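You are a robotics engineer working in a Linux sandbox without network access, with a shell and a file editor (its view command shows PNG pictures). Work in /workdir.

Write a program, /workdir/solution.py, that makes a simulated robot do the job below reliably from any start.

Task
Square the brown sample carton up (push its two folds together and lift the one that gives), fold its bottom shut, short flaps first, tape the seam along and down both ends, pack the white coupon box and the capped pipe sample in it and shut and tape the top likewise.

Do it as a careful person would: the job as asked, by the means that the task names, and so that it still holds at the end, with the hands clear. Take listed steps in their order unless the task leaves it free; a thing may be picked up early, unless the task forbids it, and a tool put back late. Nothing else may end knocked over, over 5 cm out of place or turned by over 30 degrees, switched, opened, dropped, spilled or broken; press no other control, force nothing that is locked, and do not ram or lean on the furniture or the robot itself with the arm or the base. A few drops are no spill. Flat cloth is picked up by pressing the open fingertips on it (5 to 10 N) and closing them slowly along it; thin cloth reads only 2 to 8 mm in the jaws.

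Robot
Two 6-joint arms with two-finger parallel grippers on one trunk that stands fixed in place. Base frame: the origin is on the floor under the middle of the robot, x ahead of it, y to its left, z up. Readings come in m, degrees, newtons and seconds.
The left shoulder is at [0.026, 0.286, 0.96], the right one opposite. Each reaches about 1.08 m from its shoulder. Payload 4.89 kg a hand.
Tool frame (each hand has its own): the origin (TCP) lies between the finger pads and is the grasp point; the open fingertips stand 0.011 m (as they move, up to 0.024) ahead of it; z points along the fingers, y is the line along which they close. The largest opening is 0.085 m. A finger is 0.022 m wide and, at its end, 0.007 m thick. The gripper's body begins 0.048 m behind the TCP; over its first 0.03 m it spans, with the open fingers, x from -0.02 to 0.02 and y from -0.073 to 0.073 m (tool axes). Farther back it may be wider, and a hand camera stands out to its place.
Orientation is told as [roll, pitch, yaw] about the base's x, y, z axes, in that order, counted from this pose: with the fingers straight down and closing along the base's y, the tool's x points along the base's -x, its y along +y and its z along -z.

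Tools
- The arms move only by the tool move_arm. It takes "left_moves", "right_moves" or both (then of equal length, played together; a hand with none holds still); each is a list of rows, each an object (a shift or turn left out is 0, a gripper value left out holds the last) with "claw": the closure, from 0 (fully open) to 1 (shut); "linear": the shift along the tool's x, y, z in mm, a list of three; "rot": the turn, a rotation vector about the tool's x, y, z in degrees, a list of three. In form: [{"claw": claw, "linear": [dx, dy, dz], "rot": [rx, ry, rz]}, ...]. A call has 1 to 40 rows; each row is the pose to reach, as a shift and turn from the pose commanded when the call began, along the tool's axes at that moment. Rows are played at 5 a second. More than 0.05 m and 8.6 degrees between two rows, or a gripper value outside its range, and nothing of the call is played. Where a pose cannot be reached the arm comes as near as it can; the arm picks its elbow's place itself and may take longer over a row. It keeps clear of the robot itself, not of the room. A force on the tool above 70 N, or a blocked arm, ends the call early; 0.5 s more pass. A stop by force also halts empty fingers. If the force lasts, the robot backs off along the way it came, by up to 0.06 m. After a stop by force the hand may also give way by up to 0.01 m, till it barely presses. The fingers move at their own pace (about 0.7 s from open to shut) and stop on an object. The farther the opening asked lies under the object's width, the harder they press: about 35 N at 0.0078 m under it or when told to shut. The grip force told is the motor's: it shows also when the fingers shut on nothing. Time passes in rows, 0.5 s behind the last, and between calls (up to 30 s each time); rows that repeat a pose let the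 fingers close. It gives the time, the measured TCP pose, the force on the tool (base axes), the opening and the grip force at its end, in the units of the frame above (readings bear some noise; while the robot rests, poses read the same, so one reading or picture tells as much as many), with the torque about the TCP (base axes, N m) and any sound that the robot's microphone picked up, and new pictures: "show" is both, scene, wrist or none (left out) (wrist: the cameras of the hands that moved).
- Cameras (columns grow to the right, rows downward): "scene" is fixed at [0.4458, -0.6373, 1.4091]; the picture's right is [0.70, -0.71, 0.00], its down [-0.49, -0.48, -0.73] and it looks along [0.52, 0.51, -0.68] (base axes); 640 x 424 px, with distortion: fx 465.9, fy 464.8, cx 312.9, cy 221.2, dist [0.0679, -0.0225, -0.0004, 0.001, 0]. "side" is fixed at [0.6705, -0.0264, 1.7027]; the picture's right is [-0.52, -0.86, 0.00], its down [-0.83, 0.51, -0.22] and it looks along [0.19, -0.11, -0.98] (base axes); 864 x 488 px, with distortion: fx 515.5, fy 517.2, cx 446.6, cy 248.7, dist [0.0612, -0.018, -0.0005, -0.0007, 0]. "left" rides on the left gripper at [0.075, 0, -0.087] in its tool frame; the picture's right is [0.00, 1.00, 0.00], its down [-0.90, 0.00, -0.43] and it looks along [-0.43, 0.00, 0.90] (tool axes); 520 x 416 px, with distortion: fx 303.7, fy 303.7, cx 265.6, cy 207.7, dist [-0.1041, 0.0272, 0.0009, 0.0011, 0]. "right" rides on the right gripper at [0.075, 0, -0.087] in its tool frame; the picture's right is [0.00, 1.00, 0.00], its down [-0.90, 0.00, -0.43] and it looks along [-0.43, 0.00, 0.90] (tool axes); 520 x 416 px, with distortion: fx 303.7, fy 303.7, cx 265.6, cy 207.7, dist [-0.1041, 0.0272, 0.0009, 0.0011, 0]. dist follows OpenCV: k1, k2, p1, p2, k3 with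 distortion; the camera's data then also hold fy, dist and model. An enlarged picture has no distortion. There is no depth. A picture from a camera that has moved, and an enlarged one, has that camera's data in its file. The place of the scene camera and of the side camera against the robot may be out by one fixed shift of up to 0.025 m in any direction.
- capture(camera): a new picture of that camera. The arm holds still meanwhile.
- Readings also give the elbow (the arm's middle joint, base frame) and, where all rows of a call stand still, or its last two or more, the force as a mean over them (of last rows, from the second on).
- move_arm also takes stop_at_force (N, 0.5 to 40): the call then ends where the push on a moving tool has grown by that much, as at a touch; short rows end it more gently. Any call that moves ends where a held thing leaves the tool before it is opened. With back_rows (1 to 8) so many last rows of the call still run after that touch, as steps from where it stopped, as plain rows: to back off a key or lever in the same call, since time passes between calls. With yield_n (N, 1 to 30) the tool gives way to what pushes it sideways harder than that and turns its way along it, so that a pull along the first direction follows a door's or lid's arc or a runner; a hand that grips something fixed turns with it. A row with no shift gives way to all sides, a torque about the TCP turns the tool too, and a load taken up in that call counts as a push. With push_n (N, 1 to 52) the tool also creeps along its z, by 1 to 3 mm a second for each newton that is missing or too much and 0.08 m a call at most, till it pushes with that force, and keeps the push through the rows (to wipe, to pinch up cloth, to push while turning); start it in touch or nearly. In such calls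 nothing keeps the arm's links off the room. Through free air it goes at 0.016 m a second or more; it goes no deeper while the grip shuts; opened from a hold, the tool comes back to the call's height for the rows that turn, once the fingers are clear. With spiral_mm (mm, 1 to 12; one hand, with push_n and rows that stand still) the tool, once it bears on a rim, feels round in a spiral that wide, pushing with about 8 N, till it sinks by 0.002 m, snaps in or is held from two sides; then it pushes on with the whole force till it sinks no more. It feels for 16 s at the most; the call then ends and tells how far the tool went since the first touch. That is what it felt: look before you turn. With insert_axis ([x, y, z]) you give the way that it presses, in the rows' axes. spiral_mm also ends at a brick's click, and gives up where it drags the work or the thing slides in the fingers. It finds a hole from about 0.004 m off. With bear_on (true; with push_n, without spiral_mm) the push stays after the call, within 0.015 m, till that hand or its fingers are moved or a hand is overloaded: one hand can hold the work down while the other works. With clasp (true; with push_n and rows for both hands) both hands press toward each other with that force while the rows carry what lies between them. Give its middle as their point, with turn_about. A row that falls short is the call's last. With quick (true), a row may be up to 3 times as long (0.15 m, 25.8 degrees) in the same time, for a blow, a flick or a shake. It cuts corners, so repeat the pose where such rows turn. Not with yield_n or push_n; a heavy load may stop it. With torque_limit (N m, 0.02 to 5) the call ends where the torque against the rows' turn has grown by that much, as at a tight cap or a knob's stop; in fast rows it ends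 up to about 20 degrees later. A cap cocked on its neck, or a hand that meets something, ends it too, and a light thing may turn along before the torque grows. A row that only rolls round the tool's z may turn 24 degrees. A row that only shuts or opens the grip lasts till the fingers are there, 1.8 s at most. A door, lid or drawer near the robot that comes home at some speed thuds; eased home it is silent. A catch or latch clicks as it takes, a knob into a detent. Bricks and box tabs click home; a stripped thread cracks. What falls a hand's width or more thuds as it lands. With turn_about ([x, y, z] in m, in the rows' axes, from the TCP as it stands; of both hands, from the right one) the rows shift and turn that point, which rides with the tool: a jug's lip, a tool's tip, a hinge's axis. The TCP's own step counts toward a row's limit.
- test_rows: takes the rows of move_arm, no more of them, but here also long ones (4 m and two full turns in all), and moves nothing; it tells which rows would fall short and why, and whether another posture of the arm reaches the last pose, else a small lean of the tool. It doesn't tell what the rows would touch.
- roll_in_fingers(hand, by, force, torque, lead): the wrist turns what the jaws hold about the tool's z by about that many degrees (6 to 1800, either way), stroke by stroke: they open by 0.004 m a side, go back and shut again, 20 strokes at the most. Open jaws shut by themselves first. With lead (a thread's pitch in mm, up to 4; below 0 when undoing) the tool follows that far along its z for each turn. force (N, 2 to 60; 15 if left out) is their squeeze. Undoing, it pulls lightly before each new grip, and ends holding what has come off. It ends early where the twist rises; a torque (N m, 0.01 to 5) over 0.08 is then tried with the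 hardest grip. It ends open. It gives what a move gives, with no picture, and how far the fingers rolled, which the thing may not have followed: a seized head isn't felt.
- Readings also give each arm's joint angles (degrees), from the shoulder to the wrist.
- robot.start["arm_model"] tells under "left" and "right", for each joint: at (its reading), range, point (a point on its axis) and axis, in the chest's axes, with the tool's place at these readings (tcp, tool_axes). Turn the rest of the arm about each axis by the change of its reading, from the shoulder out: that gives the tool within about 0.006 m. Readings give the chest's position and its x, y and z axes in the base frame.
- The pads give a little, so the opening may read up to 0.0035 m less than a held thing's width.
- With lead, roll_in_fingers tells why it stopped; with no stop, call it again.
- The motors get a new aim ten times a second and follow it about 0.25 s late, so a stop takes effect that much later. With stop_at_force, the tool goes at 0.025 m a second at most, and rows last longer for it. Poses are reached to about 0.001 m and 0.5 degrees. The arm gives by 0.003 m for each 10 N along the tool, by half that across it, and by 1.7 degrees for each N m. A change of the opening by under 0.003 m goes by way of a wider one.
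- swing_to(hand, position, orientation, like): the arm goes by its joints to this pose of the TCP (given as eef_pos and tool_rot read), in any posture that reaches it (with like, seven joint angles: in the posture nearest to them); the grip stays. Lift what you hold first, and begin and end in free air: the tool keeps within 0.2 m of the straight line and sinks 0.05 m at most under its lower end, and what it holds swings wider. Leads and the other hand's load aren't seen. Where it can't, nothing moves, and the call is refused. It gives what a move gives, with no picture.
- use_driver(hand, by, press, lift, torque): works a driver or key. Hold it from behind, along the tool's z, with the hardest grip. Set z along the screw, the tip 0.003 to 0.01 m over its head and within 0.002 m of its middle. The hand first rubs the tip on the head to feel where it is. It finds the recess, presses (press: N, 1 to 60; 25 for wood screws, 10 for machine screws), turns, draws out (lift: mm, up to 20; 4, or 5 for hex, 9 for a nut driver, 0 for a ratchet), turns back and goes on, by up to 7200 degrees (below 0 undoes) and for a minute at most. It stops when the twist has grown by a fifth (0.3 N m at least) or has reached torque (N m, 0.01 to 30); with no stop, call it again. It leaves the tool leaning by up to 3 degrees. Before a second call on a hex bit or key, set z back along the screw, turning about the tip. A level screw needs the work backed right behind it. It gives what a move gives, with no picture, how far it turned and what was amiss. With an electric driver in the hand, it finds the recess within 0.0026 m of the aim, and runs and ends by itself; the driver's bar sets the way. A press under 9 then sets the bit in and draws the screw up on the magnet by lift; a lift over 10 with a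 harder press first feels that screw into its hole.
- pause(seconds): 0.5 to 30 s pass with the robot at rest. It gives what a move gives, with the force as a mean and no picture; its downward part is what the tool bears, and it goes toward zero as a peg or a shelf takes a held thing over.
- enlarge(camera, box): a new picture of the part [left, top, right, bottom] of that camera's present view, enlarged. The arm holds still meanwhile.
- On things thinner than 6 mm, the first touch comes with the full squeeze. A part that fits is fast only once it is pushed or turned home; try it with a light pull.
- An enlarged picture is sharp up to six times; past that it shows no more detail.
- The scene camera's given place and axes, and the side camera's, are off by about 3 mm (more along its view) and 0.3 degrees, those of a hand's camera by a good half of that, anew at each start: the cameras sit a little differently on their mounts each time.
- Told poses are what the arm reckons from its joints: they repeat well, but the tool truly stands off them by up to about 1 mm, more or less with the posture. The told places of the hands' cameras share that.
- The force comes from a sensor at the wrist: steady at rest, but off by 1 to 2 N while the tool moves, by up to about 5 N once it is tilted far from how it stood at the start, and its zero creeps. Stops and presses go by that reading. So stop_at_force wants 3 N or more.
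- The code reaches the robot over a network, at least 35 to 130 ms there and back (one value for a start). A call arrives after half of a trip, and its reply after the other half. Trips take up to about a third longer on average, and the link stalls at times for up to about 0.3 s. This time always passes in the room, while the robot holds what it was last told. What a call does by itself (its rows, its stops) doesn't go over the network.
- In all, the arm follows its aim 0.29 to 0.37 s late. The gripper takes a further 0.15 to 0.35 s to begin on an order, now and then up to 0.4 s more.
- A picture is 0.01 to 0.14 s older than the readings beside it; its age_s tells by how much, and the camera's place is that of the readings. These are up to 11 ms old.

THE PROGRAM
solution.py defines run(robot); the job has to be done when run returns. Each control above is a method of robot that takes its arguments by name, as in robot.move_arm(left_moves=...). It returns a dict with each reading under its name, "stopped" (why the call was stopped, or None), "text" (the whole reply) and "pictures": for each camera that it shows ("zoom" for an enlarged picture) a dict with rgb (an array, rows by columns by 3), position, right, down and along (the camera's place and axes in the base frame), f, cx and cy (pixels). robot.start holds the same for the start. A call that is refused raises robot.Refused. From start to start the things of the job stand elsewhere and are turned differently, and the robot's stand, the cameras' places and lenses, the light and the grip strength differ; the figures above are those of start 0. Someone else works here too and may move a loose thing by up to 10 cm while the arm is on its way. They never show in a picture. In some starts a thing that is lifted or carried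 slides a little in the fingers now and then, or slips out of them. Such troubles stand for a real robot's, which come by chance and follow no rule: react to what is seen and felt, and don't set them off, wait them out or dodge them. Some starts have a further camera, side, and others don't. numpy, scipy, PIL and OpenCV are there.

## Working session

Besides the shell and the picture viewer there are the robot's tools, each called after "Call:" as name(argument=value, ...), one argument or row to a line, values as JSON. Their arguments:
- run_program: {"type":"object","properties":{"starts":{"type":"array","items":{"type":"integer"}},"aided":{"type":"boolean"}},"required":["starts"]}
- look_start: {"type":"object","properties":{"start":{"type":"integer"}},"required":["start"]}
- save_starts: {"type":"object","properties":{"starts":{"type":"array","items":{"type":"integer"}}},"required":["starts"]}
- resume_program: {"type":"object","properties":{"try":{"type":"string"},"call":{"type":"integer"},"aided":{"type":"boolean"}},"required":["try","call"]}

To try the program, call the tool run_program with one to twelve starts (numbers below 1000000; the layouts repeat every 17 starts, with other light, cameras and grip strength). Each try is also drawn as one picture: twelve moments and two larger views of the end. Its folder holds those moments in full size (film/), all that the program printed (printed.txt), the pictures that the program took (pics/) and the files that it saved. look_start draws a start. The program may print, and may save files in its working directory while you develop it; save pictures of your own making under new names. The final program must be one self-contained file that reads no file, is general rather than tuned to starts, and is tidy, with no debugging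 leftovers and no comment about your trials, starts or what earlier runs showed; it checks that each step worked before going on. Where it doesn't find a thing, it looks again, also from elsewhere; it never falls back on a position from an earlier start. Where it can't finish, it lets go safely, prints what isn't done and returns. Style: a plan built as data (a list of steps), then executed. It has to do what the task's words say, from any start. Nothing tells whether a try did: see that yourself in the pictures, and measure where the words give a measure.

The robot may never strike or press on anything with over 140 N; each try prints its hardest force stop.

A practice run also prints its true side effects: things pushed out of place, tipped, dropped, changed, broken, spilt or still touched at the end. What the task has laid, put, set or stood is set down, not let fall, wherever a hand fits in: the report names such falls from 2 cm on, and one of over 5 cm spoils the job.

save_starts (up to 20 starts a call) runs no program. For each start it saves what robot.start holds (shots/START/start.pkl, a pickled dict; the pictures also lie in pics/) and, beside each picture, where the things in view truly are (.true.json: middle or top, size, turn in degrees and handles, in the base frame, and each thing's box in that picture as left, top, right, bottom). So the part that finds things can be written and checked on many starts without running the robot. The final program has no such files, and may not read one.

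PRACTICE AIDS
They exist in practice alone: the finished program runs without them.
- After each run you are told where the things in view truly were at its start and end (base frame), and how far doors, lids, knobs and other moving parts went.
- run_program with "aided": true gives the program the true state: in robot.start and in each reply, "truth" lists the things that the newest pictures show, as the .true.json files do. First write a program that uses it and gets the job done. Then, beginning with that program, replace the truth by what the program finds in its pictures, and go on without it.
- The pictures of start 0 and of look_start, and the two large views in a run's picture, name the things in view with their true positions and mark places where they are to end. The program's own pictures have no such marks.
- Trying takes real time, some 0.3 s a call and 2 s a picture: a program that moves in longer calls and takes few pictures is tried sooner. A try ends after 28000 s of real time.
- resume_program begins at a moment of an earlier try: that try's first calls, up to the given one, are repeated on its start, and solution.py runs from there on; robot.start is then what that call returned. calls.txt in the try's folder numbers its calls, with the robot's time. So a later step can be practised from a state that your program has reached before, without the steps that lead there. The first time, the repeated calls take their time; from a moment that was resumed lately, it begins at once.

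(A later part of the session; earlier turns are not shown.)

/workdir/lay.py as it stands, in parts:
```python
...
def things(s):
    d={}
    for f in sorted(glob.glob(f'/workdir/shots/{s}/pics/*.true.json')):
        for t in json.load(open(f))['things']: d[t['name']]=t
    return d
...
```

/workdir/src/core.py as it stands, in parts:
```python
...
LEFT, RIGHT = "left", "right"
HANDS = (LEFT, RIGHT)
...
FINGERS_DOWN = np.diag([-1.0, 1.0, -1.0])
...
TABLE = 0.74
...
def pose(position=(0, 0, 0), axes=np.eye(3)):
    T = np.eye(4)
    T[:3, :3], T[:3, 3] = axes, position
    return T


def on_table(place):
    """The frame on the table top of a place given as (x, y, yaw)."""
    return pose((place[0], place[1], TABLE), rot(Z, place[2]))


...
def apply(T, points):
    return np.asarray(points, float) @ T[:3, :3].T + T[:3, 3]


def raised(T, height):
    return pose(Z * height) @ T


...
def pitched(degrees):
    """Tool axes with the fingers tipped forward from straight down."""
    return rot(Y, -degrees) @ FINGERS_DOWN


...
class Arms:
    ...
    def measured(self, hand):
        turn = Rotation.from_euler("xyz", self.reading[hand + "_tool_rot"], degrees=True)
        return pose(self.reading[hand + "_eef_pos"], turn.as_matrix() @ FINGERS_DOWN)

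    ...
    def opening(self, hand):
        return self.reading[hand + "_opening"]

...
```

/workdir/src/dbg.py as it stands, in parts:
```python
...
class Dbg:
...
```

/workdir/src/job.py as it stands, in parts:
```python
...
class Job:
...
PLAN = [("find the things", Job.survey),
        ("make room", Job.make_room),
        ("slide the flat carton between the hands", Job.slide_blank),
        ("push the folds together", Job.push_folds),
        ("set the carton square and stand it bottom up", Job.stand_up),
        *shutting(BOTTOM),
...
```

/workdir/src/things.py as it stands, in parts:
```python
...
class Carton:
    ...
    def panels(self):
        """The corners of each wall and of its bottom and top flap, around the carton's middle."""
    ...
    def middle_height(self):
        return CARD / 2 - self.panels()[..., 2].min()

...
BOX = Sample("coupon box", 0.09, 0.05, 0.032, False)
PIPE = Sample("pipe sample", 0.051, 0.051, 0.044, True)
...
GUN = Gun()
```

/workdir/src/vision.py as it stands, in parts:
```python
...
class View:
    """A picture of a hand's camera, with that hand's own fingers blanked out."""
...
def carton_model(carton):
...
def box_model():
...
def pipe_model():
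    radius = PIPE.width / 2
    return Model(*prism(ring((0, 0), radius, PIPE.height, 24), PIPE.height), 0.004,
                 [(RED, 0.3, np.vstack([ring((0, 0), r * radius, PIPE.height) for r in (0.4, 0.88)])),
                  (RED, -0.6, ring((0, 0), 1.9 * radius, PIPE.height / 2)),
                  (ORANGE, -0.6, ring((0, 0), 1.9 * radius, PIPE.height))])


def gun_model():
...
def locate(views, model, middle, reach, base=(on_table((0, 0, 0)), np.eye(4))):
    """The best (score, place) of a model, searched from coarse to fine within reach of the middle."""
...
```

```bash
cd /workdir && cat src/job.py
```

```text
# ---------------------------------------------------------------- the steps

WORK_X = 0.735
CLEAR_HEIGHT = TABLE + 0.3


def for_both(function):
    return {hand: function(hand) for hand in HANDS}


def footprint(sample, place):
    """Points around a sample's edge, seen from above."""
    if sample.is_round:
        points = [rot(Z, a) @ X * sample.width / 2 for a in range(0, 360, 20)]
    else:
        points = [(i * sample.length / 2, j * sample.width / 2, 0) for i in np.linspace(-1, 1, 9) for j in (-1, 0, 1)]
    return apply(on_table(place), points)[:, :2]


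def gap(a, b):
    return np.linalg.norm(a[:, None] - b[None], axis=2).min()


class Job:
    def __init__(self, robot):
        self.arms = Arms(robot)
        self.eyes = Eyes(robot, self.arms)
        self.carton = Carton(LYING)
        self.carton_place = None
        self.places = {}
        self.gun_home = None
        self.gun_grasp = GUN.grasp
        self.spot = np.array([WORK_X, 0.0, 0.0])

    # ------------------------------------------------------------ looking

    def lookout(self, hand):
        return pose([self.spot[0] - 0.1, self.spot[1] + SIDE[hand] * 0.2, TABLE + 0.42],
                    rot(X, -28 * SIDE[hand]) @ pitched(5))

    def withdraw(self, hands=HANDS):
        """Lifts the hands clear and brings them, open, to where they overlook the carton."""
        arms = self.arms
        arms.go({h: raised(arms.told[h], np.clip(CLEAR_HEIGHT - arms.told[h][2, 3], 0, 0.12)) for h in hands})
        arms.go({h: self.lookout(h) for h in hands}, claw=0.0, hold=2)
        arms.resync(hands)

    def see_carton(self, *shapes):
        """Looks where the carton is and which of the shapes it has; returns that shape."""
        self.carton, self.carton_place = self.eyes.find_carton(shapes or [self.carton], self.carton_place)
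        return self.carton

    def expect(self, shape, others, complaint):
        self.withdraw()
        if self.see_carton(shape, *others) is not shape:
            raise Failed(complaint)

    def see(self, thing, hand):
        place = self.eyes.find_thing(thing, [hand])
        if place is None:
            raise Failed(f"the {thing.name} is not in sight")
        self.places[thing] = place
        return place

    def look_down(self, hand, point, height):
        self.arms.go({hand: pose([point[0] - 0.7 * height, point[1], TABLE + height], pitched(15))}, claw=0.0, hold=2)

    def survey(self):
        self.arms.go({LEFT: pose([0.6, 0.15, TABLE + 0.44], FINGERS_DOWN),
                      RIGHT: pose([0.6, -0.38, TABLE + 0.44], FINGERS_DOWN)}, claw=0.0, hold=2)
        self.see_carton()
        for sample in (BOX, PIPE):
            self.see(sample, LEFT)
        self.gun_home = self.see(GUN, RIGHT)
        gun_edge = apply(on_table(self.gun_home), GUN.roll)[1] + GUN.roll_radius
        self.spot[1] = max(gun_edge + 0.3, -0.05)

    # ------------------------------------------------------------ the samples

    def others(self, sample):
        points = [footprint(s, self.places[s]) for s in (BOX, PIPE) if s is not sample and s in self.places]
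        return np.vstack(points or [np.zeros((1, 2))])

    def choose_grip(self, sample, pitches):
        x, y, yaw = self.places[sample]
        yaws = [0, -30, 30, -60, 60, -90] if sample.is_round else [wrap(yaw + 20, 180) - 20]
        fingers = [(i * 0.011, j * 0.04, 0) for i in (-1, 0, 1) for j in (-1, 1)]
        for pitch, roll, turn in itertools.product(pitches, (0,), yaws):
            axes = rot(Z, turn) @ pitched(pitch)
            grip = fingertips_at([x, y, TABLE + sample.height - 0.021 + 0.006 * sin(pitch)], axes, 0.4)
            if gap(apply(grip, fingers)[:, :2], self.others(sample)) > (0.012 if sample.is_round else 0.004) \
                    and self.arms.reaches(LEFT, [raised(grip, 0.09), grip]):
                return grip
        return None

    def pick(self, sample, pitches):
        arms = self.arms
        for _ in range(4):
            before = self.places[sample]
            grip = self.choose_grip(sample, pitches)
            if grip is None:
                raise Failed(f"the {sample.name} is out of reach")
            arms.go({LEFT: raised(grip, 0.07)}, claw=claw_for(0.07), hold=2)
            if apart(self.see(sample, LEFT), before) < 0.004:
                break
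        arms.go({LEFT: grip}, stop_at_force=8)
        arms.grip([LEFT], sample.width)
        return grip

    def in_the_way(self, sample):
        place = self.places[sample]
        return footprint(sample, place)[:, 1].min() < self.spot[1] + 0.2 or apart(place, (0.06, 0.42)) > 0.86

    def make_room(self):
        for sample in sorted((BOX, PIPE), key=lambda s: -self.places[s][1]):
            if self.in_the_way(sample):
                self.set_aside(sample)
        self.withdraw()

    def set_aside(self, sample):
        arms = self.arms
        spots = [np.array([WORK_X + dx, self.spot[1] + 0.245, 0.0]) for dx in (-0.05, 0.07, 0.01, -0.08, 0.12)]
        spot = max(spots, key=lambda s: min(gap(footprint(sample, s), self.others(sample)), 0.045))
        grip = self.pick(sample, (0, 15, 30, 45))
        yaw = Rotation.from_matrix(grip[:3, :3] @ FINGERS_DOWN).as_euler("xyz", degrees=True)[2]
        put = on_table(spot) @ inverse(on_table([*self.places[sample][:2], yaw])) @ grip
        arms.go({LEFT: [raised(grip, 0.055), raised(put, 0.055), raised(put, 0.015)]}, speed=0.12, hold=1)
        arms.move({LEFT: raised(put, -0.004)}, speed=0.015, stop_at_force=4)
        arms.set_claw([LEFT], claw_for(0.07))
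        arms.go({LEFT: raised(put, 0.09)}, hold=2)
        self.see(sample, LEFT)

    def pack(self, sample):
        arms = self.arms
        grip = self.pick(sample, (0,))
        C = on_table(self.carton_place)
        floor = grip[2, 3] - TABLE + 2 * CARD

        def inside(x, y, height, yaw):
            return C @ pose([x, y, floor + height], rot(Z, yaw) @ FINGERS_DOWN)

        arms.go({LEFT: [raised(grip, 0.2), inside(0, -0.0215, 0.195, -90)]}, hold=1)
        arms.go({LEFT: inside(0, -0.0215, 0.014, -90)}, stop_at_force=12)
        if sample is BOX:
            arms.go({LEFT: inside(0.02, 0.034, 0.012, 0)}, spin=25, hold=1)
        arms.move({LEFT: raised(arms.told[LEFT], -0.02)}, speed=0.015, stop_at_force=4)
        arms.set_claw([LEFT], claw_for(0.06))
        arms.go({LEFT: raised(arms.told[LEFT], 0.19)}, speed=0.08, hold=2)
        self.eyes.find_packed(sample)
        del self.places[sample]
        self.withdraw()
        self.see_carton()

    # ------------------------------------------------------------ squaring up

    def slide_blank(self):
        arms = self.arms
        self.see_carton()
        start, goal = on_table(self.carton_place), on_table(self.spot - [0, HALF_WIDTH, 0])

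        def finger(hand, frame, height):
            point = apply(frame, [0, 0.14 * SIDE[hand], 0.0105 - 0.002 * SIDE[hand] + height])
            return fingertips_at(point, rot(Z, -50 * SIDE[hand]) @ pitched(35), 1.0, 1)

        arms.go(for_both(lambda h: [finger(h, start, 0.12), finger(h, start, 0.012)]), claw=1.0)
        arms.go(for_both(lambda h: finger(h, start, -0.004)), speed=0.03, hold=2)
        arms.go(for_both(lambda h: [finger(h, blend(start, goal, t), -0.004) for t in np.linspace(0, 1, 9)]),
                speed=0.08, hold=2)
        self.carton_place = self.spot - [0, HALF_WIDTH, 0]
        self.withdraw()
        self.see_carton()

    def push_folds(self):
        arms = self.arms
        F = on_table(self.carton_place) @ pose([0, HALF_WIDTH, 0])

        def finger(hand, corner, squeeze):
            if hand == LEFT:
                lean = np.interp(corner, [45, 80], [0, 28])
                height = 0.002 + 2 * FINGER_HALF_WIDTH * sin(lean)
                y = HALF_LENGTH + CARD * sin(corner) - squeeze
            else:
                lean = 0
                height = 2 * HALF_WIDTH * sin(corner) + CARD * (1 - cos(corner)) - np.interp(corner, [10, 50], [0.0032, 0.011])
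                y = -HALF_LENGTH - 2 * HALF_WIDTH * cos(corner) - CARD * sin(corner) + squeeze
            return F @ fingertips_at([0, y, height], leaning(hand, lean), 0.4, -1)

        arms.go(for_both(lambda h: [raised(finger(h, FLAT, -0.01), z) for z in (0.15, 0.03)]), claw=0.4, hold=1)
        arms.go(for_both(lambda h: finger(h, FLAT, -0.01)), stop_at_force=8)
        arms.go(for_both(lambda h: finger(h, FLAT, 0.015)), speed=0.02, hold=2)
        arms.go(for_both(lambda h: finger(h, 10, 0.015)), speed=0.015, hold=2)
        arms.go(for_both(lambda h: finger(h, 15, 0.006)), speed=0.02, hold=2)
        for a, b in ((15, 45), (45, 70), (70, 92)):
            arms.go(for_both(lambda h: [finger(h, w, 0.005) for w in np.linspace(a, b, 7)]), speed=0.06, hold=2)
        arms.go(for_both(lambda h: [finger(h, w, 0.003) for w in np.linspace(92, 25, 14)]), speed=0.06, hold=2)
        arms.go(for_both(lambda h: finger(h, 25, -0.012)), speed=0.06)
        self.withdraw()
        self.see_carton(*[replace(self.carton, corner=w) for w in (FLAT, *range(20, 60, 4))])

    def stand_up(self):
        arms = self.arms
        lying = self.carton
        F = on_table(self.carton_place) @ pose([0, HALF_WIDTH * cos(lying.corner), 0])

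        def on_flap(hand, corner, twist=0):
            middle = np.array([-0.1, SIDE[hand] * HALF_LENGTH - HALF_WIDTH * cos(corner), CARD + HALF_WIDTH * sin(corner)])
            wall = rot(X, 90 - corner - twist)
            return F @ pose(middle + wall @ [0, SIDE[hand] * CARD / 2, 0.005], wall @ pitched(68))

        back = pose([0, 0, -0.07])
        arms.go(for_both(lambda h: [raised(on_flap(h, lying.corner) @ back, z) for z in (0.12, 0)]), claw=0.55, hold=1)
        arms.go(for_both(lambda h: on_flap(h, lying.corner)), stop_at_force=8)
        arms.grip(HANDS, CARD)
        arms.go(for_both(lambda h: [raised(on_flap(h, w), 0.005) for w in np.linspace(lying.corner, 135, 16)]), spin=25, hold=3)
        arms.go(for_both(lambda h: raised(on_flap(h, 135, 2), 0.005)), spin=25, hold=3)
        arms.go(for_both(lambda h: [raised(on_flap(h, w), 0.005) for w in np.linspace(135, SQUARE, 8)]), spin=25, hold=2)
        square = replace(lying, corner=SQUARE)
        grips = for_both(lambda h: inverse(raised(F, square.middle_height())) @ on_flap(h, SQUARE))
        self.roll_over(square, grips)
        arms.set_claw(HANDS, 0.55)
        self.expect(square.turned(Y, 90), [square], "the carton does not stand")

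    def roll_over(self, carton, grips):
        """Tips the held carton away from the robot by a quarter turn, just clear of the table."""
        def hand_at(hand, angle, clearance):
            height = carton.turned(Y, angle).middle_height() + clearance
            return on_table(self.spot) @ pose(Z * height, rot(Y, angle)) @ grips[hand]

        self.arms.go(for_both(lambda h: [hand_at(h, a, 0.008) for a in range(0, 91, 5)]), speed=0.1, spin=25, hold=2)
        self.arms.go(for_both(lambda h: hand_at(h, 90, -0.001)), speed=0.02, hold=2)
        self.carton_place = self.spot.copy()

    def tip_over(self):
        arms = self.arms
        carton = self.carton
        middle = raised(on_table(self.carton_place), carton.middle_height())

        def clasp(hand, clearance):
            point = SIDE[hand] * (HALF_WIDTH + CARD + clearance) * Y + 0.01 * carton.attitude[:, 2]
            return fingertips_at(point, rot(Y, -60) @ leaning(hand, 42), 0.35, -1)

        arms.go(for_both(lambda h: [raised(middle @ clasp(h, 0.03), z) for z in (0.15, 0)]), claw=0.35)
        arms.go(for_both(lambda h: middle @ clasp(h, -0.005)), speed=0.03, hold=2)
        self.roll_over(carton, for_both(lambda h: clasp(h, -0.005)))
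        arms.go(for_both(lambda h: pose(SIDE[h] * 0.035 * Y) @ arms.told[h]), speed=0.04)
        self.expect(carton.turned(Y, 90), [carton], "the carton has not turned over")

    def swing(self, degrees):
        """Turns the standing carton on the table by one of its upright long flaps."""
        arms = self.arms
        carton = self.carton
        grip = pose(axes=rot(Z, 0 if degrees > 0 else 90)) @ pose(
            [0, HALF_WIDTH + CARD / 2, carton.middle_height() + LONG_HINGE + 0.058], FINGERS_DOWN)
        start, goal = on_table(self.carton_place), on_table(self.spot + [0, 0, degrees])
        arms.go({LEFT: raised(start @ grip, 0.06)}, claw=0.5, hold=1)
        arms.go({LEFT: start @ grip}, stop_at_force=6)
        arms.grip([LEFT], CARD)
        arms.go({LEFT: [blend(start, goal, t) @ grip for t in np.linspace(0, 1, 13)]}, spin=30, hold=2)
        arms.set_claw([LEFT], 0.5)
        self.carton_place = self.spot.copy()
        self.expect(carton.turned(Z, degrees), [carton], "the carton has not turned")

    # ------------------------------------------------------------ the flaps

    def flap_pusher(self, offset, hinge, lean, claw):
        """Gives the pose in which a hand bends the flap on its own side to an angle."""
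        frame = raised(on_table(self.carton_place), self.carton.middle_height() + hinge)

        def pusher(hand, angle):
            side, axes = SIDE[hand], leaning(hand, lean(angle))
            flap = rot(X, side * angle)
            out = side * flap[:, 1]
            standoff = CARD / 2 + FINGER_HALF_WIDTH * abs(out @ axes[:, 0])
            return frame @ fingertips_at(side * (offset + CARD / 2) * Y + 0.055 * flap[:, 2] + standoff * out, axes, claw)

        return pusher

    def sweep(self, pusher, start, end, **options):
        self.arms.go(for_both(lambda h: [pusher(h, a) for a in np.linspace(start, end, 13)]), speed=0.08, **options)

    def fold_short_flaps(self, end):
        pusher = self.flap_pusher(HALF_LENGTH, SHORT_HINGE, lambda a: np.interp(a, [0, 150], [25, 4]), 1.0)
        self.arms.go(for_both(lambda h: [raised(pusher(h, -25), z) for z in (0.06, 0)]), claw=1.0)
        self.sweep(pusher, -25, 90, hold=2)
        self.sweep(pusher, 90, 160, hold=3)
        self.sweep(pusher, 160, 60)
        self.expect(self.carton.folded(end, SHUT, OPEN), [self.carton.folded(end, a, OPEN) for a in (OPEN, 60)],
                    "the short flaps have sprung back")

    def fold_long_flaps(self, end):
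        pusher = self.flap_pusher(HALF_WIDTH, LONG_HINGE, lambda a: 35, 0.3)
        self.arms.go(for_both(lambda h: [raised(pusher(h, -25), z) for z in (0.06, 0)]), claw=0.3, hold=1)
        self.sweep(pusher, -25, 60, stop_at_force=20, hold=2)
        self.sweep(pusher, 60, 97, hold=3)
        self.sweep(pusher, 97, 25)
        self.expect(self.carton.folded(end, SHUT, HALF_SHUT), [self.carton.folded(end, SHUT, OPEN)],
                    "the long flaps still stand up")

    # ------------------------------------------------------------ the tape

    def take_gun(self):
        arms = self.arms
        self.look_down(RIGHT, apply(on_table(self.places[GUN]), [0.08, 0, 0]), 0.25)
        grasp = on_table(self.see(GUN, RIGHT)) @ GUN.grasp
        arms.go({RIGHT: raised(grasp, 0.06)}, claw=0.3, hold=2)
        self.see(GUN, RIGHT)
        arms.go({RIGHT: grasp}, stop_at_force=8)
        arms.grip([RIGHT], GUN.handle_width)
        self.eyes.gun_in_hand()
        arms.go({RIGHT: raised(grasp, 0.25)}, speed=0.12, hold=2)
        arms.check_grip([RIGHT], GUN.handle_width)

    def return_gun(self):
        arms = self.arms
        put = on_table(self.places[GUN]) @ self.gun_grasp
        arms.go({RIGHT: [raised(put, 0.28), raised(put, 0.02)]}, speed=0.15, hold=2)
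        self.eyes.gun_in_hand()
        arms.move({RIGHT: raised(put, -0.006)}, speed=0.015, stop_at_force=5)
        arms.set_claw([RIGHT], 0.3)
        arms.go({RIGHT: raised(put, 0.08)})
        self.look_down(RIGHT, apply(on_table(self.places[GUN]), [0.08, 0, 0]), 0.25)
        self.see(GUN, RIGHT)
        self.withdraw()
        self.see_carton()

    def tape(self, end):
        arms = self.arms
        top = raised(on_table(self.carton_place), self.carton.middle_height() + LONG_HINGE + CARD / 2 * (end == TOP))
        nose_down = np.column_stack([-Z, X, -Y])
        wall = HALF_LENGTH + CARD + GUN.roller_radius

        def gun(x, z, lean, y=0.0):
            return top @ pose([x, y, z], rot(Y, -lean) @ nose_down) @ pose(-GUN.roller - GUN.height * Z) @ self.gun_grasp

        def on_seam(height):
            return top @ fingertips_at([-0.06, 0, height], rot(Z, -45) @ pitched(40), 0.0, 1)

        def beside_seam(height):
            return top @ fingertips_at([0.02, 0.04, height], leaning(LEFT, 50), 0.0, 1)

        def roll(points, normal, depth, force, give):
            """Rolls through points (x, z, lean) of a face, keeping the roller pressed on it."""
            heard = arms.sounds.count("rip")
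            for x, z, lean in points:
                for _ in range(8):
                    arms.go({RIGHT: gun(x - depth * normal[0], z - depth * normal[2], lean)}, speed=0.03, spin=15, hold=2)
                    pressing = (arms.force(RIGHT) - free) @ top[:3, :3] @ normal
                    depth += np.clip((force - pressing) * give, -0.003, 0.003)
                    if pressing > 0.7 * force:
                        break
                else:
                    raise Failed("the roller finds nothing to press on")
            if arms.sounds.count("rip") == heard:
                raise Failed("no tape was heard coming off the roll")
            return depth

        arms.go({RIGHT: gun(0.05, 0.07, 8, -0.2)}, hold=2)
        self.eyes.gun_in_hand()
        self.see_carton()
        arms.go({LEFT: on_seam(0.08)}, claw=0.0)
        arms.go({LEFT: on_seam(-0.008)}, speed=0.04, hold=2)
        arms.go({RIGHT: [gun(wall + 0.02, 0.05, 8), gun(wall + 0.015, -0.055, 8)]}, speed=0.12, hold=4)
        free = arms.force(RIGHT)
        depth = roll([(wall, z, 8) for z in np.linspace(-0.055, -0.008, 4)], X, 0.002, 5.5, 0.0009)
        arms.go({RIGHT: [gun(wall - 0.012 + (0.012 - depth) * cos(a), 0.0105 * sin(a), 8) for a in (0, 30, 60, 90)]},
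                speed=0.02)
        depth = roll([(x, GUN.roller_radius, 8) for x in np.linspace(0.104, 0.01, 6)], Z, 0.002, 6.0, 0.0003)
        arms.go({LEFT: [on_seam(0.04), pose(0.1 * Y) @ beside_seam(0.05)]}, speed=0.1)
        arms.go({RIGHT: gun(0.01, GUN.roller_radius - depth, 8)})
        roll([(x, GUN.roller_radius, lean) for x, lean in zip(np.linspace(-0.01, -0.102, 7), np.linspace(15, 55, 7))],
             Z, depth, 6.0, 0.0004)
        arms.go({LEFT: [beside_seam(0.04), beside_seam(0.005)]}, speed=0.1)
        arms.go({LEFT: beside_seam(-0.008)}, speed=0.02, hold=2)
        arms.go({RIGHT: [gun(-0.108, 0.0115, 55)] + [gun(0.012 - wall - 0.013 * sin(a), 0.013 * cos(a), 55)
                                                    for a in (0, 30, 60, 90)]}, speed=0.02, hold=4)
        free = arms.force(RIGHT)
        depth = roll([(-wall, z, 55) for z in np.linspace(-0.009, -0.058, 5)], -X, 0.002, 5.5, 0.0006)
        heard = arms.sounds.count("snap")
        for lean in range(46, 29, -3):
            arms.go({RIGHT: gun(-wall + depth, -0.058, lean)}, spin=15, hold=2)
            if arms.sounds.count("snap") > heard:
                break
        else:
            raise Failed("the blade did not cut the tape")
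        arms.go({RIGHT: gun(-wall - 0.03, -0.058, 45)}, speed=0.05)
        self.withdraw([LEFT])
        arms.go({RIGHT: [gun(-wall - 0.03, 0.05, 35), gun(-0.03, 0.06, 25, -0.2)]}, hold=2)
        self.eyes.gun_in_hand()
        self.carton = self.carton.folded(end, SHUT, SHUT)


def shutting(end):
    return [(f"fold the {end}'s short flaps", Job.fold_short_flaps, end),
            (f"turn the {end} seam toward the robot", Job.swing, -90),
            (f"fold the {end}'s long flaps", Job.fold_long_flaps, end),
            (f"take the tape gun for the {end}", Job.take_gun),
            (f"tape the {end}", Job.tape, end),
            (f"put the tape gun back after the {end}", Job.return_gun)]


PLAN = [("find the things", Job.survey),
        ("make room", Job.make_room),
        ("slide the flat carton between the hands", Job.slide_blank),
        ("push the folds together", Job.push_folds),
        ("set the carton square and stand it bottom up", Job.stand_up),
        *shutting(BOTTOM),
        ("tip the carton on its end", Job.tip_over),
        ("tip the carton upright", Job.tip_over),
        ("turn the carton crosswise", Job.swing, 90),
        ("pack the coupon box", Job.pack, BOX),
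        ("pack the pipe sample", Job.pack, PIPE),
        *shutting(TOP)]
```

```bash
cd /workdir && cat src/vision.py src/dbg.py exp/aided.py mk.sh last.sh vt.py
```

```text
# ---------------------------------------------------------------- seeing

SLOPES = 12
RED, ORANGE, PALE, BLUE = range(SLOPES, SLOPES + 4)


def ramp(values, low, high):
    return np.clip((values - low) / (high - low), 0, 1)


def evidence(rgb):
    """Maps of a picture, from 0 to 1: the edges of each slope, then each colour."""
    level = np.log(cv2.GaussianBlur(rgb.astype(np.float32), (0, 0), 0.7) + 15)
    r, g, b = level.transpose(2, 0, 1)
    tones = np.dstack([(r + g + b) / 3, 2 * (r - g), 1.2 * (g - b)])
    du, dv = (cv2.Sobel(tones, cv2.CV_32F, i, 1 - i, scale=1 / 8) for i in (1, 0))
    v, u = np.mgrid[-6:7, -6:7]
    maps = []
    for angle in np.arange(SLOPES) * 180 / SLOPES:
        c, s = float(cos(angle)), float(sin(angle))
        streak = np.exp(-(u * c + v * s) ** 2 / 16 - (v * c - u * s) ** 2 / 0.5)
        across, along = (np.linalg.norm(cv2.filter2D(d, -1, streak / streak.sum()), axis=2)
                         for d in (dv * c - du * s, du * c + dv * s))
        strength = np.maximum(across - 1.5 * along, 0)
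        maps.append(strength / (strength + 0.025))
    red = ramp(r - g, 0.6, 0.8) * ramp(g - b, 0.45, 0.25)
    maps += [red, ramp(g - b, 0.55, 0.7), ramp(r - b, 0.35, 0.2) * ramp(b, 3.9, 4.2), ramp(b - r, 0.25, 0.5)]
    return np.array(maps, np.float32)


class View:
    """A picture of a hand's camera, with that hand's own fingers blanked out."""

    def __init__(self, picture, tool, opening):
        self.picture = picture
        self.camera = pose(picture["position"], np.column_stack([picture[k] for k in ("right", "down", "along")]))
        self.maps = evidence(picture["rgb"])
        self.clear = np.pad(np.ones(np.subtract(self.maps.shape[1:], 4), np.uint8), 2)
        self.spread = {}
        tip, inner = fingertip_reach(claw_for(opening)), opening / 2
        for side, part in itertools.product((-1, 1), (
                ((-0.012, 0.012), (inner - 0.002, inner + 0.015), (tip - 0.04, tip + 0.001)),
                ((-0.021, 0.021), (inner - 0.004, 0.075), (-0.058, tip - 0.037)))):
            corners = np.array(list(itertools.product(*part))) * [1, side, 1]
            outline = np.column_stack(self.pixels(*apply(inverse(self.camera) @ tool, corners).T))
            cv2.fillConvexPoly(self.clear, cv2.convexHull(outline.astype(np.int32)), 0)

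    def pixels(self, x, y, z):
        """Columns and rows of points given in the camera's frame."""
        p = self.picture
        k1, k2, p1, p2, k3 = map(float, p.get("dist", np.zeros(5)))
        z = np.maximum(z, 0.005)
        x, y = np.clip(x / z, -2, 2), np.clip(y / z, -2, 2)
        r2 = x * x + y * y
        scale = 1 + r2 * (k1 + r2 * (k2 + r2 * k3)) + 2 * (p1 * y + p2 * x)
        return p["f"] * (x * scale + p2 * r2) + p["cx"], p.get("fy", p["f"]) * (y * scale + p1 * r2) + p["cy"]

    def tolerant_maps(self, slack):
        """The maps with each edge widened by so many pixels and set against its surroundings."""
        slack = int(round(slack))
        if slack not in self.spread:
            disc = cv2.getStructuringElement(cv2.MORPH_ELLIPSE, (2 * slack + 1,) * 2)
            maps = self.maps * self.clear
            for k in range(SLOPES):
                wide = cv2.dilate(maps[k], disc)
                maps[k] = wide - cv2.blur(wide, (31 + 6 * slack,) * 2)
            self.spread[slack] = maps * self.clear
        return self.spread[slack]

    def match(self, model, frames, slack):
        """How well the model shows in each of the frames, which share their axes, give or take slack metres."""
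        seen = inverse(self.camera) @ frames
        middle = pose(seen[:, :3, 3].mean(axis=0), seen[0, :3, :3])
        shown = model.visible_from(inverse(middle)[:3, 3])
        points, layers = model.points[shown], model.layers[shown]
        du, dv = np.subtract(self.pixels(*apply(middle, points + 0.001 * model.tangents[shown]).T),
                             self.pixels(*apply(middle, points).T))
        layers = np.where(layers < SLOPES, np.rint(np.arctan2(dv, du) / np.pi * SLOPES).astype(int) % SLOPES, layers)
        offsets, origins = (points @ middle[:3, :3].T).astype(np.float32), seen[:, :3, 3].astype(np.float32)
        u, v = self.pixels(*(origins[:, k, None] + offsets[:, k] for k in range(3)))
        maps = self.tolerant_maps(slack * self.picture["f"] / np.linalg.norm(apply(middle, points.mean(axis=0))))
        u = np.clip(u + 0.5, 0, maps.shape[2] - 1).astype(np.int32)
        v = np.clip(v + 0.5, 0, maps.shape[1] - 1).astype(np.int32)
        weights = model.weights[shown]
        return maps[layers, v, u] @ weights / weights[weights > 0].sum()


class Model:
    """What a thing looks like: points on its edges, points of known colour and the panels that hide them."""

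    def __init__(self, panels, edges, spacing, patches=()):
        self.panels = np.array(panels, float)
        marks = []
        for a, b in np.array(edges, float):
            count = max(1, round(np.linalg.norm(b - a) / spacing))
            marks += [(a + (b - a) * (k + 0.5) / count, unit(b - a), 0, 1.0) for k in range(count)]
        edge_count = len(marks)
        for colour, share, points in patches:
            marks += [(point, np.zeros(3), colour, share * edge_count / len(points)) for point in points]
        self.points, self.tangents, self.layers, self.weights = map(np.array, zip(*marks))
        self.radius = np.linalg.norm(self.points[:, :2], axis=1).max()

    def visible_from(self, eye):
        corner = self.panels[:, 0]
        a, b = self.panels[:, 1] - corner, self.panels[:, 3] - corner
        normal = np.cross(a, b)
        normal /= np.linalg.norm(normal, axis=1, keepdims=True)
        point_side = np.einsum("npk,pk->np", self.points[:, None] - corner, normal)
        eye_side = np.einsum("pk,pk->p", eye - corner, normal)
        behind = point_side * np.sign(eye_side) < -0.0025
        share = point_side / np.where(behind, point_side - eye_side, 1)
        hit = self.points[:, None] + share[..., None] * (eye - self.points)[:, None] - corner
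        s, t = (np.einsum("npk,pk->np", hit, e) / (e * e).sum(axis=1) for e in (a, b))
        return ~(behind & (abs(s - 0.5) < 0.51) & (abs(t - 0.5) < 0.51)).any(axis=1)


def ring(centre, radius, height, count=16):
    return np.array([[centre[0], centre[1], height] + radius * rot(Z, 360 * k / count) @ X for k in range(count)])


def grid(xs, ys, height):
    return np.array(list(itertools.product(xs, ys, [height])))


def loop(points):
    return list(zip(points, np.roll(points, -1, axis=0)))


def rectangle(low, high, height):
    return grid((low[0], high[0]), (low[1], high[1]), height)[[0, 1, 3, 2]]


def prism(top, depth):
    """The panels and edges of an upright body with that top."""
    foot = top - depth * Z
    panels = [[a, b, b - depth * Z, a - depth * Z] for a, b in loop(top)]
    panels.append(rectangle(top.min(axis=0), top.max(axis=0), top[0, 2]))
    return panels, loop(top) + loop(foot) + (list(zip(top, foot)) if len(top) == 4 else [])


def carton_model(carton):
    panels = carton.panels() + carton.middle_height() * Z
    edges = []
    for k, (wall, *flaps) in enumerate(panels.reshape(4, 3, 4, 3)):
        edges.append((wall[[1, 2]] + panels[(3 * k + 3) % 12][[0, 3]]) / 2)
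        for flap, folds in zip(flaps, (carton.bottom, carton.top)):
            edges += loop(flap)[0 if folds[k % 2 == 0] else 1:]
    return Model(panels, edges, 0.01)


def box_model():
    half = np.array([BOX.length, BOX.width]) / 2
    along = np.linspace(-0.036, 0.036, 7)
    around = np.vstack([grid(along, (-0.05, 0.05), 0.016), grid((-0.07, 0.07), np.linspace(-0.025, 0.025, 4), 0.016)])
    return Model(*prism(rectangle(-half, half, BOX.height), BOX.height), 0.005,
                 [(PALE, 0.2, grid(along, (-0.018, 0, 0.018), BOX.height)), (PALE, -0.2, around),
                  (BLUE, 0.1, grid(along, (-0.016, 0.016), BOX.height))])


def pipe_model():
    radius = PIPE.width / 2
    return Model(*prism(ring((0, 0), radius, PIPE.height, 24), PIPE.height), 0.004,
                 [(RED, 0.3, np.vstack([ring((0, 0), r * radius, PIPE.height) for r in (0.4, 0.88)])),
                  (RED, -0.6, ring((0, 0), 1.9 * radius, PIPE.height / 2)),
                  (ORANGE, -0.6, ring((0, 0), 1.9 * radius, PIPE.height))])


def gun_model():
    top = GUN.height + 0.025
    parts = [prism(rectangle((-0.058, -0.011), (0.058, 0.011), GUN.height + 0.014), 0.028),
             prism(ring(GUN.roll, GUN.roll_radius, top, 24), 0.05),
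             prism(ring(GUN.roller, GUN.roller_radius, top, 12), 0.05)]
    panels, edges = (sum(lists, []) for lists in zip(*parts))
    return Model(panels, edges + loop(ring(GUN.roll, 0.037, top, 24)), 0.007,
                 [(RED, 0.15, grid(np.linspace(-0.05, 0.05, 9), (-0.005, 0.005), GUN.height + 0.01)),
                  (RED, 0.15, ring(GUN.roll, 0.028, top)), (ORANGE, 0.08, ring(GUN.roll, 0.046, top))])


def scan(views, model, base, middle, reach, step):
    """Scores the places on a grid around the middle; gives the best (score, place) for each turn."""
    steps = (step, step, np.degrees(1.3 * step / model.radius))
    xs, ys, turns = (m + s * np.arange(-np.ceil(r / s), np.ceil(r / s) + 1) for m, r, s in zip(middle, reach, steps))
    spots = grid(xs, ys, 0.0)
    found = []
    for turn in turns:
        frames = np.tile(pose(axes=rot(Z, turn)), (len(spots), 1, 1))
        frames[:, :3, 3] = spots
        scores = np.mean([view.match(model, base[0] @ frames @ base[1], 0.6 * step) for view in views], axis=0)
        found.append((scores.max(), np.array([*spots[scores.argmax(), :2], turn])))
    return sorted(found, key=lambda pair: -pair[0])


def locate(views, model, middle, reach, base=(on_table((0, 0, 0)), np.eye(4))):
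    """The best (score, place) of a model, searched from coarse to fine within reach of the middle."""
    turning = 1 if reach[2] else 0
    found = scan(views, model, base, middle, reach, 0.009)
    for keep, span, step in ((4, 0.009, 0.003), (2, 0.003, 0.001)):
        near = (span, span, turning * np.degrees(1.3 * span / model.radius))
        found = sorted((scan(views, model, base, place, near, step)[0] for _, place in found[:keep]),
                       key=lambda pair: -pair[0])
    return found[0]



np.set_printoptions(precision=4, suppress=True, linewidth=200)
class Dbg:
    def __init__(s, robot):
        s.r=robot; s.start=robot.start; s.Refused=robot.Refused; s.n=0; s.truth={}; s.last=robot.start; s.upd(robot.start); s.log=open('log.txt','w')
    def upd(s,r):
        s.fresh={t['name'].replace('brown sample carton ',''):t for t in (r.get('truth') or [])} if not isinstance(r.get('truth'),dict) else {t['name'].replace('brown sample carton ',''):t for t in r['truth']['things']}
        s.truth.update(s.fresh)
    def p(s,*a):
        print(*a,file=s.log,flush=True)
    def state(s):
        o=[]
        for n,t in s.fresh.items():
            if 'flap' in n and abs(t['now'])>=1: o.append(''.join(w[0] for w in n.split()[:2])+'=%d'%round(t['now']))
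        o.sort()
        w=[t['now'] if 'back' not in n else 180-t['now'] for n,t in s.fresh.items() if 'wall' in n]
        if w: o.insert(0,'W=%.1f'%w[0])
        c=s.fresh.get('brown sample carton')
        if c: o.append('C[%d,%d,%d] y%d t%d'%(*[round(v*1000) for v in c['centre']],c['yaw'],c['tilt']))
        return ' '.join(o)
    def __getattr__(s,name):
        f=getattr(s.r,name)
        def g(**k):
            r=f(**k); s.n+=1; s.upd(r)
            line='#%d %s'%(s.n,name if name!='move_arm' else '')
            if 'left_eef_pos' in r:
                s.last=r
                for h in ('left','right'):
                    if h+'_moves' in k or name!='move_arm' or np.linalg.norm(r[h+'_wrist_force'])>4:
                        line+=' %s%s F%s o%.1f'%(h[0].upper(),[round(v*1000) for v in r[h+'_eef_pos']],r[h+'_wrist_force'],r[h+'_opening']*1000)
                line=line.replace(', ',',')
                extra=[l for l in r['text'].split('\n') if not l.startswith(('left_','right_','time_s','chest','left joints allow','right joints allow','stops so far'))]
                if extra: line+=' | '+' '.join(extra).replace('the force on the tool changed by as much as was asked; the commanded pose now lies on the row\'s line, as far along as the tool got','touch')[:300]
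            if name not in('capture','enlarge'): s.p(line,s.state())
            return r
        return g
    def snap(s,tag,at=None,size=0.25,cams=('scene','side')):
        for c in cams:
            if c in('left','right') or at is None: im=s.capture(camera=c)['pictures'][c]['rgb']
            else:
                if not isinstance(s.__dict__.get('cam_'+c),dict):
                    s.__dict__['cam_'+c]=s.start.get('pictures',{}).get(c) or s.capture(camera=c)['pictures'][c]
                p=s.__dict__['cam_'+c]; d=np.asarray(at)-p['position']; z=d@p['along']
                u=p['cx']+p['f']*(d@p['right'])/z; v=p['cy']+p['f']*(d@p['down'])/z; r=p['f']*size/z*0.75
                H,W=p['rgb'].shape[:2]
                im=s.enlarge(camera=c,box=[int(max(0,u-r)),int(max(0,v-r)),int(min(W,u+r)),int(min(H,v+r))])['pictures']['zoom']['rgb']
            cv2.imwrite('s%03d_%s_%s.png'%(s.n,tag,c),im[...,::-1])
        s.p('  snap',tag,'#%d'%s.n,s.state())
import pickle,traceback
class Eyes:
    def __init__(s,R,arms): s.R=R; s.arms=arms; s.k=0
    def shoot(s,hands,**info):
        pics={}
        for h in hands:
            p=dict(s.R.capture(camera=h)['pictures'][h]); p['rgb']=cv2.imencode('.png',p['rgb'])[1]; p['opening']=s.arms.opening(h); p['tool']=s.arms.measured(h); pics[h]=p
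        s.k+=1
        pickle.dump(dict(pics=pics,truth=dict(s.R.truth),step=s.R.step,call=s.R.n,tools={h:s.arms.measured(h) for h in HANDS},**info),open('look%03d.pkl'%s.k,'wb'))
    def find_carton(s,shapes,guess):
        for n in [n for n in s.R.truth if 'wall' in n or 'flap' in n or n in('brown sample carton','inside')]: del s.R.truth[n]
        info=dict(kind='carton',shapes=[(c.attitude,c.corner,c.bottom,c.top) for c in shapes],guess=guess)
        for cam in('side','scene'):
            try: s.R.capture(camera=cam)
            except s.R.Refused: pass
            if 'brown sample carton' in s.R.truth: break
        s.shoot(HANDS,**info)
        c,place=true_carton(s.R.truth,shapes); s.R.p('  carton',place,c.corner); return c,place
    def find_thing(s,thing,hands):
        name={'coupon box':'white coupon box','pipe sample':'capped pipe sample','tape gun':'red tape gun'}[thing.name]
        old=s.R.truth.pop(name,None)
        s.shoot(hands,kind=thing.name)
        t=s.R.truth.get(name)
        if t is None: s.R.p('  NOT SEEN',name); t=s.R.truth[name]=old
        s.R.p('  ',name,t['centre'],t['yaw'],t['tilt'])
        return np.array([*(t['handles'][0] if thing is GUN else t['centre'])[:2],t['yaw']])
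    def find_packed(s,thing): return s.find_thing(thing,[LEFT])
    def gun_in_hand(s):
        s.shoot(HANDS,kind='held'); t=s.R.truth['red tape gun']; T=GUN.grasp@inverse(s.arms.measured(RIGHT))
        s.R.p('   held',apply(T,t['handles'][0]),apply(T,t['centre']))
def true_carton(T,shapes):
    c=shapes[0]
    w=[t['now'] if 'back' not in n else 180-t['now'] for n,t in T.items() if 'wall' in n]
    if w and len({q.corner for q in shapes})>1: c=replace(c,corner=w[0])
    m=replace(c,corner=w[0]) if w else c
    P=m.panels().mean(axis=1)
    obs=[np.array(t['centre']) for n,t in T.items() if ('wall' in n or 'flap' in n or n=='brown sample carton')]
    names=[n for n in T if ('wall' in n or 'flap' in n or n=='brown sample carton')]
    idx=[0 if n=='brown sample carton' else 3*['front','left','back','right'].index(n.split()[0])+(1 if 'bottom' in n else 2 if 'top' in n else 0) for n in names]
    a=P[idx][:,:2]; b=np.array(obs)[:,:2]; A=a-a.mean(0); B=b-b.mean(0)
    yaw=np.degrees(np.arctan2((A[:,0]*B[:,1]-A[:,1]*B[:,0]).sum(),(A*B).sum()))
    xy=b.mean(0)-rot(Z,yaw)[:2,:2]@a.mean(0)
    return c,np.array([*xy,yaw])
def run(robot):
    R=Dbg(robot); job=Job(R)
    for name,step,*args in PLAN:
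        R.step=name; R.p('==',name)
        try: step(job,*args)
        except Exception as e:
            R.p('FAILED',traceback.format_exc()[-600:]); print('FAILED',name,e); return
#!/bin/bash
cd /workdir; cat src/core.py src/things.py src/job.py src/dbg.py "$@" > solution.py; python3 -m py_compile solution.py
#!/bin/bash
# last.sh cols width pattern
cd /workdir; d=$(ls -d runs/* | tail -1); echo $d; f=$(find $d -name log.txt); [ -z "$Q" ] && cat $f; python3 mont.py v/a.png ${1:-3} ${2:-500} $(ls $(dirname $f)/s[0-9]*${3}*.png)
import pickle,time,glob,sys,json
exec(''.join(open('/workdir/src/%s.py'%n).read() for n in('core','things','vision')))
np.set_printoptions(precision=4,suppress=True,linewidth=200)
CAMT=pose([0.075,0,-0.087],np.column_stack([Y,unit([-0.9026,0,-0.4305]),unit([-0.4305,0,0.9026])]))
def mkview(p,opening=0.085):
    p=dict(p)
    if p['rgb'].ndim<3: p['rgb']=cv2.imdecode(p['rgb'],1)
    cam=pose(p['position'],np.column_stack([p[k] for k in('right','down','along')]))
    return View(p,p.get('tool',cam@inverse(CAMT)),p.get('opening',opening))
def draw(v,items,sc=2):
    im=cv2.resize(v.picture['rgb'][...,::-1],None,fx=sc,fy=sc,interpolation=cv2.INTER_CUBIC)
    cv2.drawContours(im,cv2.findContours(cv2.resize(v.clear,None,fx=sc,fy=sc),cv2.RETR_LIST,1)[0],-1,(255,0,0),1)
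    for m,T in items:
        if np.shape(T)!=(4,4): T=on_table(T)
        C=inverse(v.camera)@T; s=m.visible_from(inverse(C)[:3,3])
        for (a,b),l in zip(np.column_stack(v.pixels(*apply(C,m.points[s]).T)),m.layers[s]):
            cv2.circle(im,(int((a+.5)*sc),int((b+.5)*sc)),1,(0,255,0) if l<SLOPES else (255,255,0),-1)
    return im
def sheet(ims,cols,out='/workdir/v/a.png'):
    ims=list(ims)+[ims[0]*0]*(-len(ims)%cols)
    cv2.imwrite(out,np.vstack([np.hstack(ims[i:i+cols]) for i in range(0,len(ims),cols)]))
```

```bash
cd /workdir && cat > src/eyes.py <<'EOF'
MODELS = {BOX: box_model(), PIPE: pipe_model(), GUN: gun_model()}
TURN_RANGE = {BOX: 90, PIPE: 0, GUN: 50}
LEAST_SCORE = {BOX: 0.33, PIPE: 0.45, GUN: 0.25}


class Eyes:
    """Finds the things of the job in the pictures of the hands' cameras."""

    def __init__(self, robot, arms):
        self.robot, self.arms = robot, arms

    def views(self, hands):
        return [View(self.robot.capture(camera=hand)["pictures"][hand], self.arms.measured(hand), self.arms.opening(hand))
                for hand in hands]

    def find_carton(self, shapes, guess, hands=HANDS):
        views = self.views(hands)
        area = ((0.82, -0.15, 0), (0.2, 0.35, 50)) if guess is None else (guess, (0.11, 0.11, 20))
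        found = [(*locate(views, carton_model(shape), *area), shape) for shape in shapes]
        self.scores = [f[0] for f in found]
        score, place, shape = max(found, key=lambda f: f[0])
        return shape, place

    def find_thing(self, thing, hands):
        views = self.views(hands)
        eye, along = views[0].camera[:3, 3], views[0].camera[:3, 2]
        distance = (TABLE - eye[2]) / along[2]
        middle = eye + along * distance
        score, place = locate(views, MODELS[thing], (middle[0] + 0.1 * distance, middle[1], 0),
                              (0.8 * distance, 0.9 * distance, TURN_RANGE[thing]))
        self.scores = [score]
        return place if score > LEAST_SCORE[thing] else None

    def find_packed(self, sample):
        self.views([LEFT])

    def gun_in_hand(self):
        self.views(HANDS)


EOF
cat > exp/debug.py <<'EOF'
import pickle,traceback,time
NAMES={'coupon box':'white coupon box','pipe sample':'capped pipe sample','tape gun':'red tape gun'}
_Eyes=Eyes
class Eyes(_Eyes):
    k=0
    def views(s,hands):
        s.last=v=_Eyes.views(s,hands); s.k+=1
        pics={}
        for h,w in zip(hands,v):
            p=dict(w.picture); p['rgb']=cv2.imencode('.png',p['rgb'])[1]; p['opening']=s.arms.opening(h); p['tool']=s.arms.measured(h); pics[h]=p
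        s.rec=dict(pics=pics,truth=dict(s.robot.truth),step=s.robot.step,call=s.robot.n,tools={h:s.arms.measured(h) for h in HANDS}); s.save()
        return v
    def save(s,**k):
        s.rec.update(k); pickle.dump(s.rec,open('look%03d.pkl'%s.k,'wb'))
    def find_carton(s,shapes,guess,*a,**k):
        R=s.robot; R.truth.pop('brown sample carton',None); t0=time.time()
        shape,place=_Eyes.find_carton(s,shapes,guess,*a,**k)
        s.save(kind='carton',shapes=[(c.attitude,c.corner,c.bottom,c.top) for c in shapes],guess=guess,place=place,best=list(shapes).index(shape))
        t=R.truth.get('brown sample carton')
        front=apply(raised(on_table(place),shape.middle_height()),shape.panels()[0].mean(axis=0))
        R.p('  look%d carton'%s.k,place,np.round(s.scores,2),shape.corner,shape.bottom,shape.top,'err',t and (np.round((front-t['centre'])*1000,1),t['yaw'],t['tilt']),'%.1fs'%(time.time()-t0))
        return shape,place
    def find_thing(s,thing,*a,**k):
        R=s.robot; R.truth.pop(NAMES[thing.name],None); t0=time.time()
        place=_Eyes.find_thing(s,thing,*a,**k); s.save(kind=thing.name,place=place)
        t=R.truth.get(NAMES[thing.name]); e=None
        if t and place is not None: e=np.round((place[:2]-(t['handles'][0] if thing is GUN else t['centre'])[:2])*1000,1),t['yaw']
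        R.p('  look%d'%s.k,thing.name,place,np.round(s.scores,2),'err',e,'%.1fs'%(time.time()-t0))
        return place
def run(robot):
    R=Dbg(robot); job=Job(R)
    for name,step,*args in PLAN:
        R.step=name; R.p('==',name)
        try: step(job,*args)
        except Exception as e:
            R.p('FAILED',traceback.format_exc()[-600:]); print('FAILED',name,e); return
EOF
cat > mk.sh <<'EOF'
#!/bin/bash
cd /workdir; cat src/core.py src/things.py src/vision.py src/eyes.py src/job.py src/dbg.py "$@" > solution.py; python3 -m py_compile solution.py
EOF
python3 - <<'EOF'
import re
s=open('/workdir/src/job.py').read()
s=s.replace("""pose([0.6, 0.15, TABLE + 0.44], FINGERS_DOWN),""","""pose([0.7, 0.12, TABLE + 0.36], pitched(22)),""").replace("pose([0.6, -0.38, TABLE + 0.44], FINGERS_DOWN)","pose([0.7, -0.38, TABLE + 0.36], pitched(22))")
open('/workdir/src/job.py','w').write(s)
EOF
./mk.sh exp/debug.py; ls -la runs | tail -3
```

```text
drwxr-xr-x  4 agent agent 4096 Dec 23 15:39 018_start4
drwxr-xr-x  4 agent agent 4096 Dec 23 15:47 019_start4
drwxr-xr-x  4 agent agent 4096 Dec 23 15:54 020_start0
```

View /workdir/start0/pics/000_left.png

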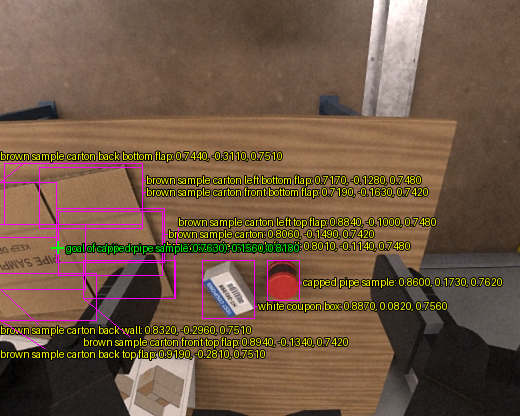

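```bash
cd /workdir && sed -i 's/pose(\[0.7, 0.12, TABLE + 0.36\], pitched(22))/pose([0.68, 0.1, TABLE + 0.42], pitched(8))/; s/pose(\[0.7, -0.38, TABLE + 0.36\], pitched(22))/pose([0.68, -0.38, TABLE + 0.42], pitched(8))/' src/job.py && ./mk.sh exp/debug.py
```

```text
(no output)
```

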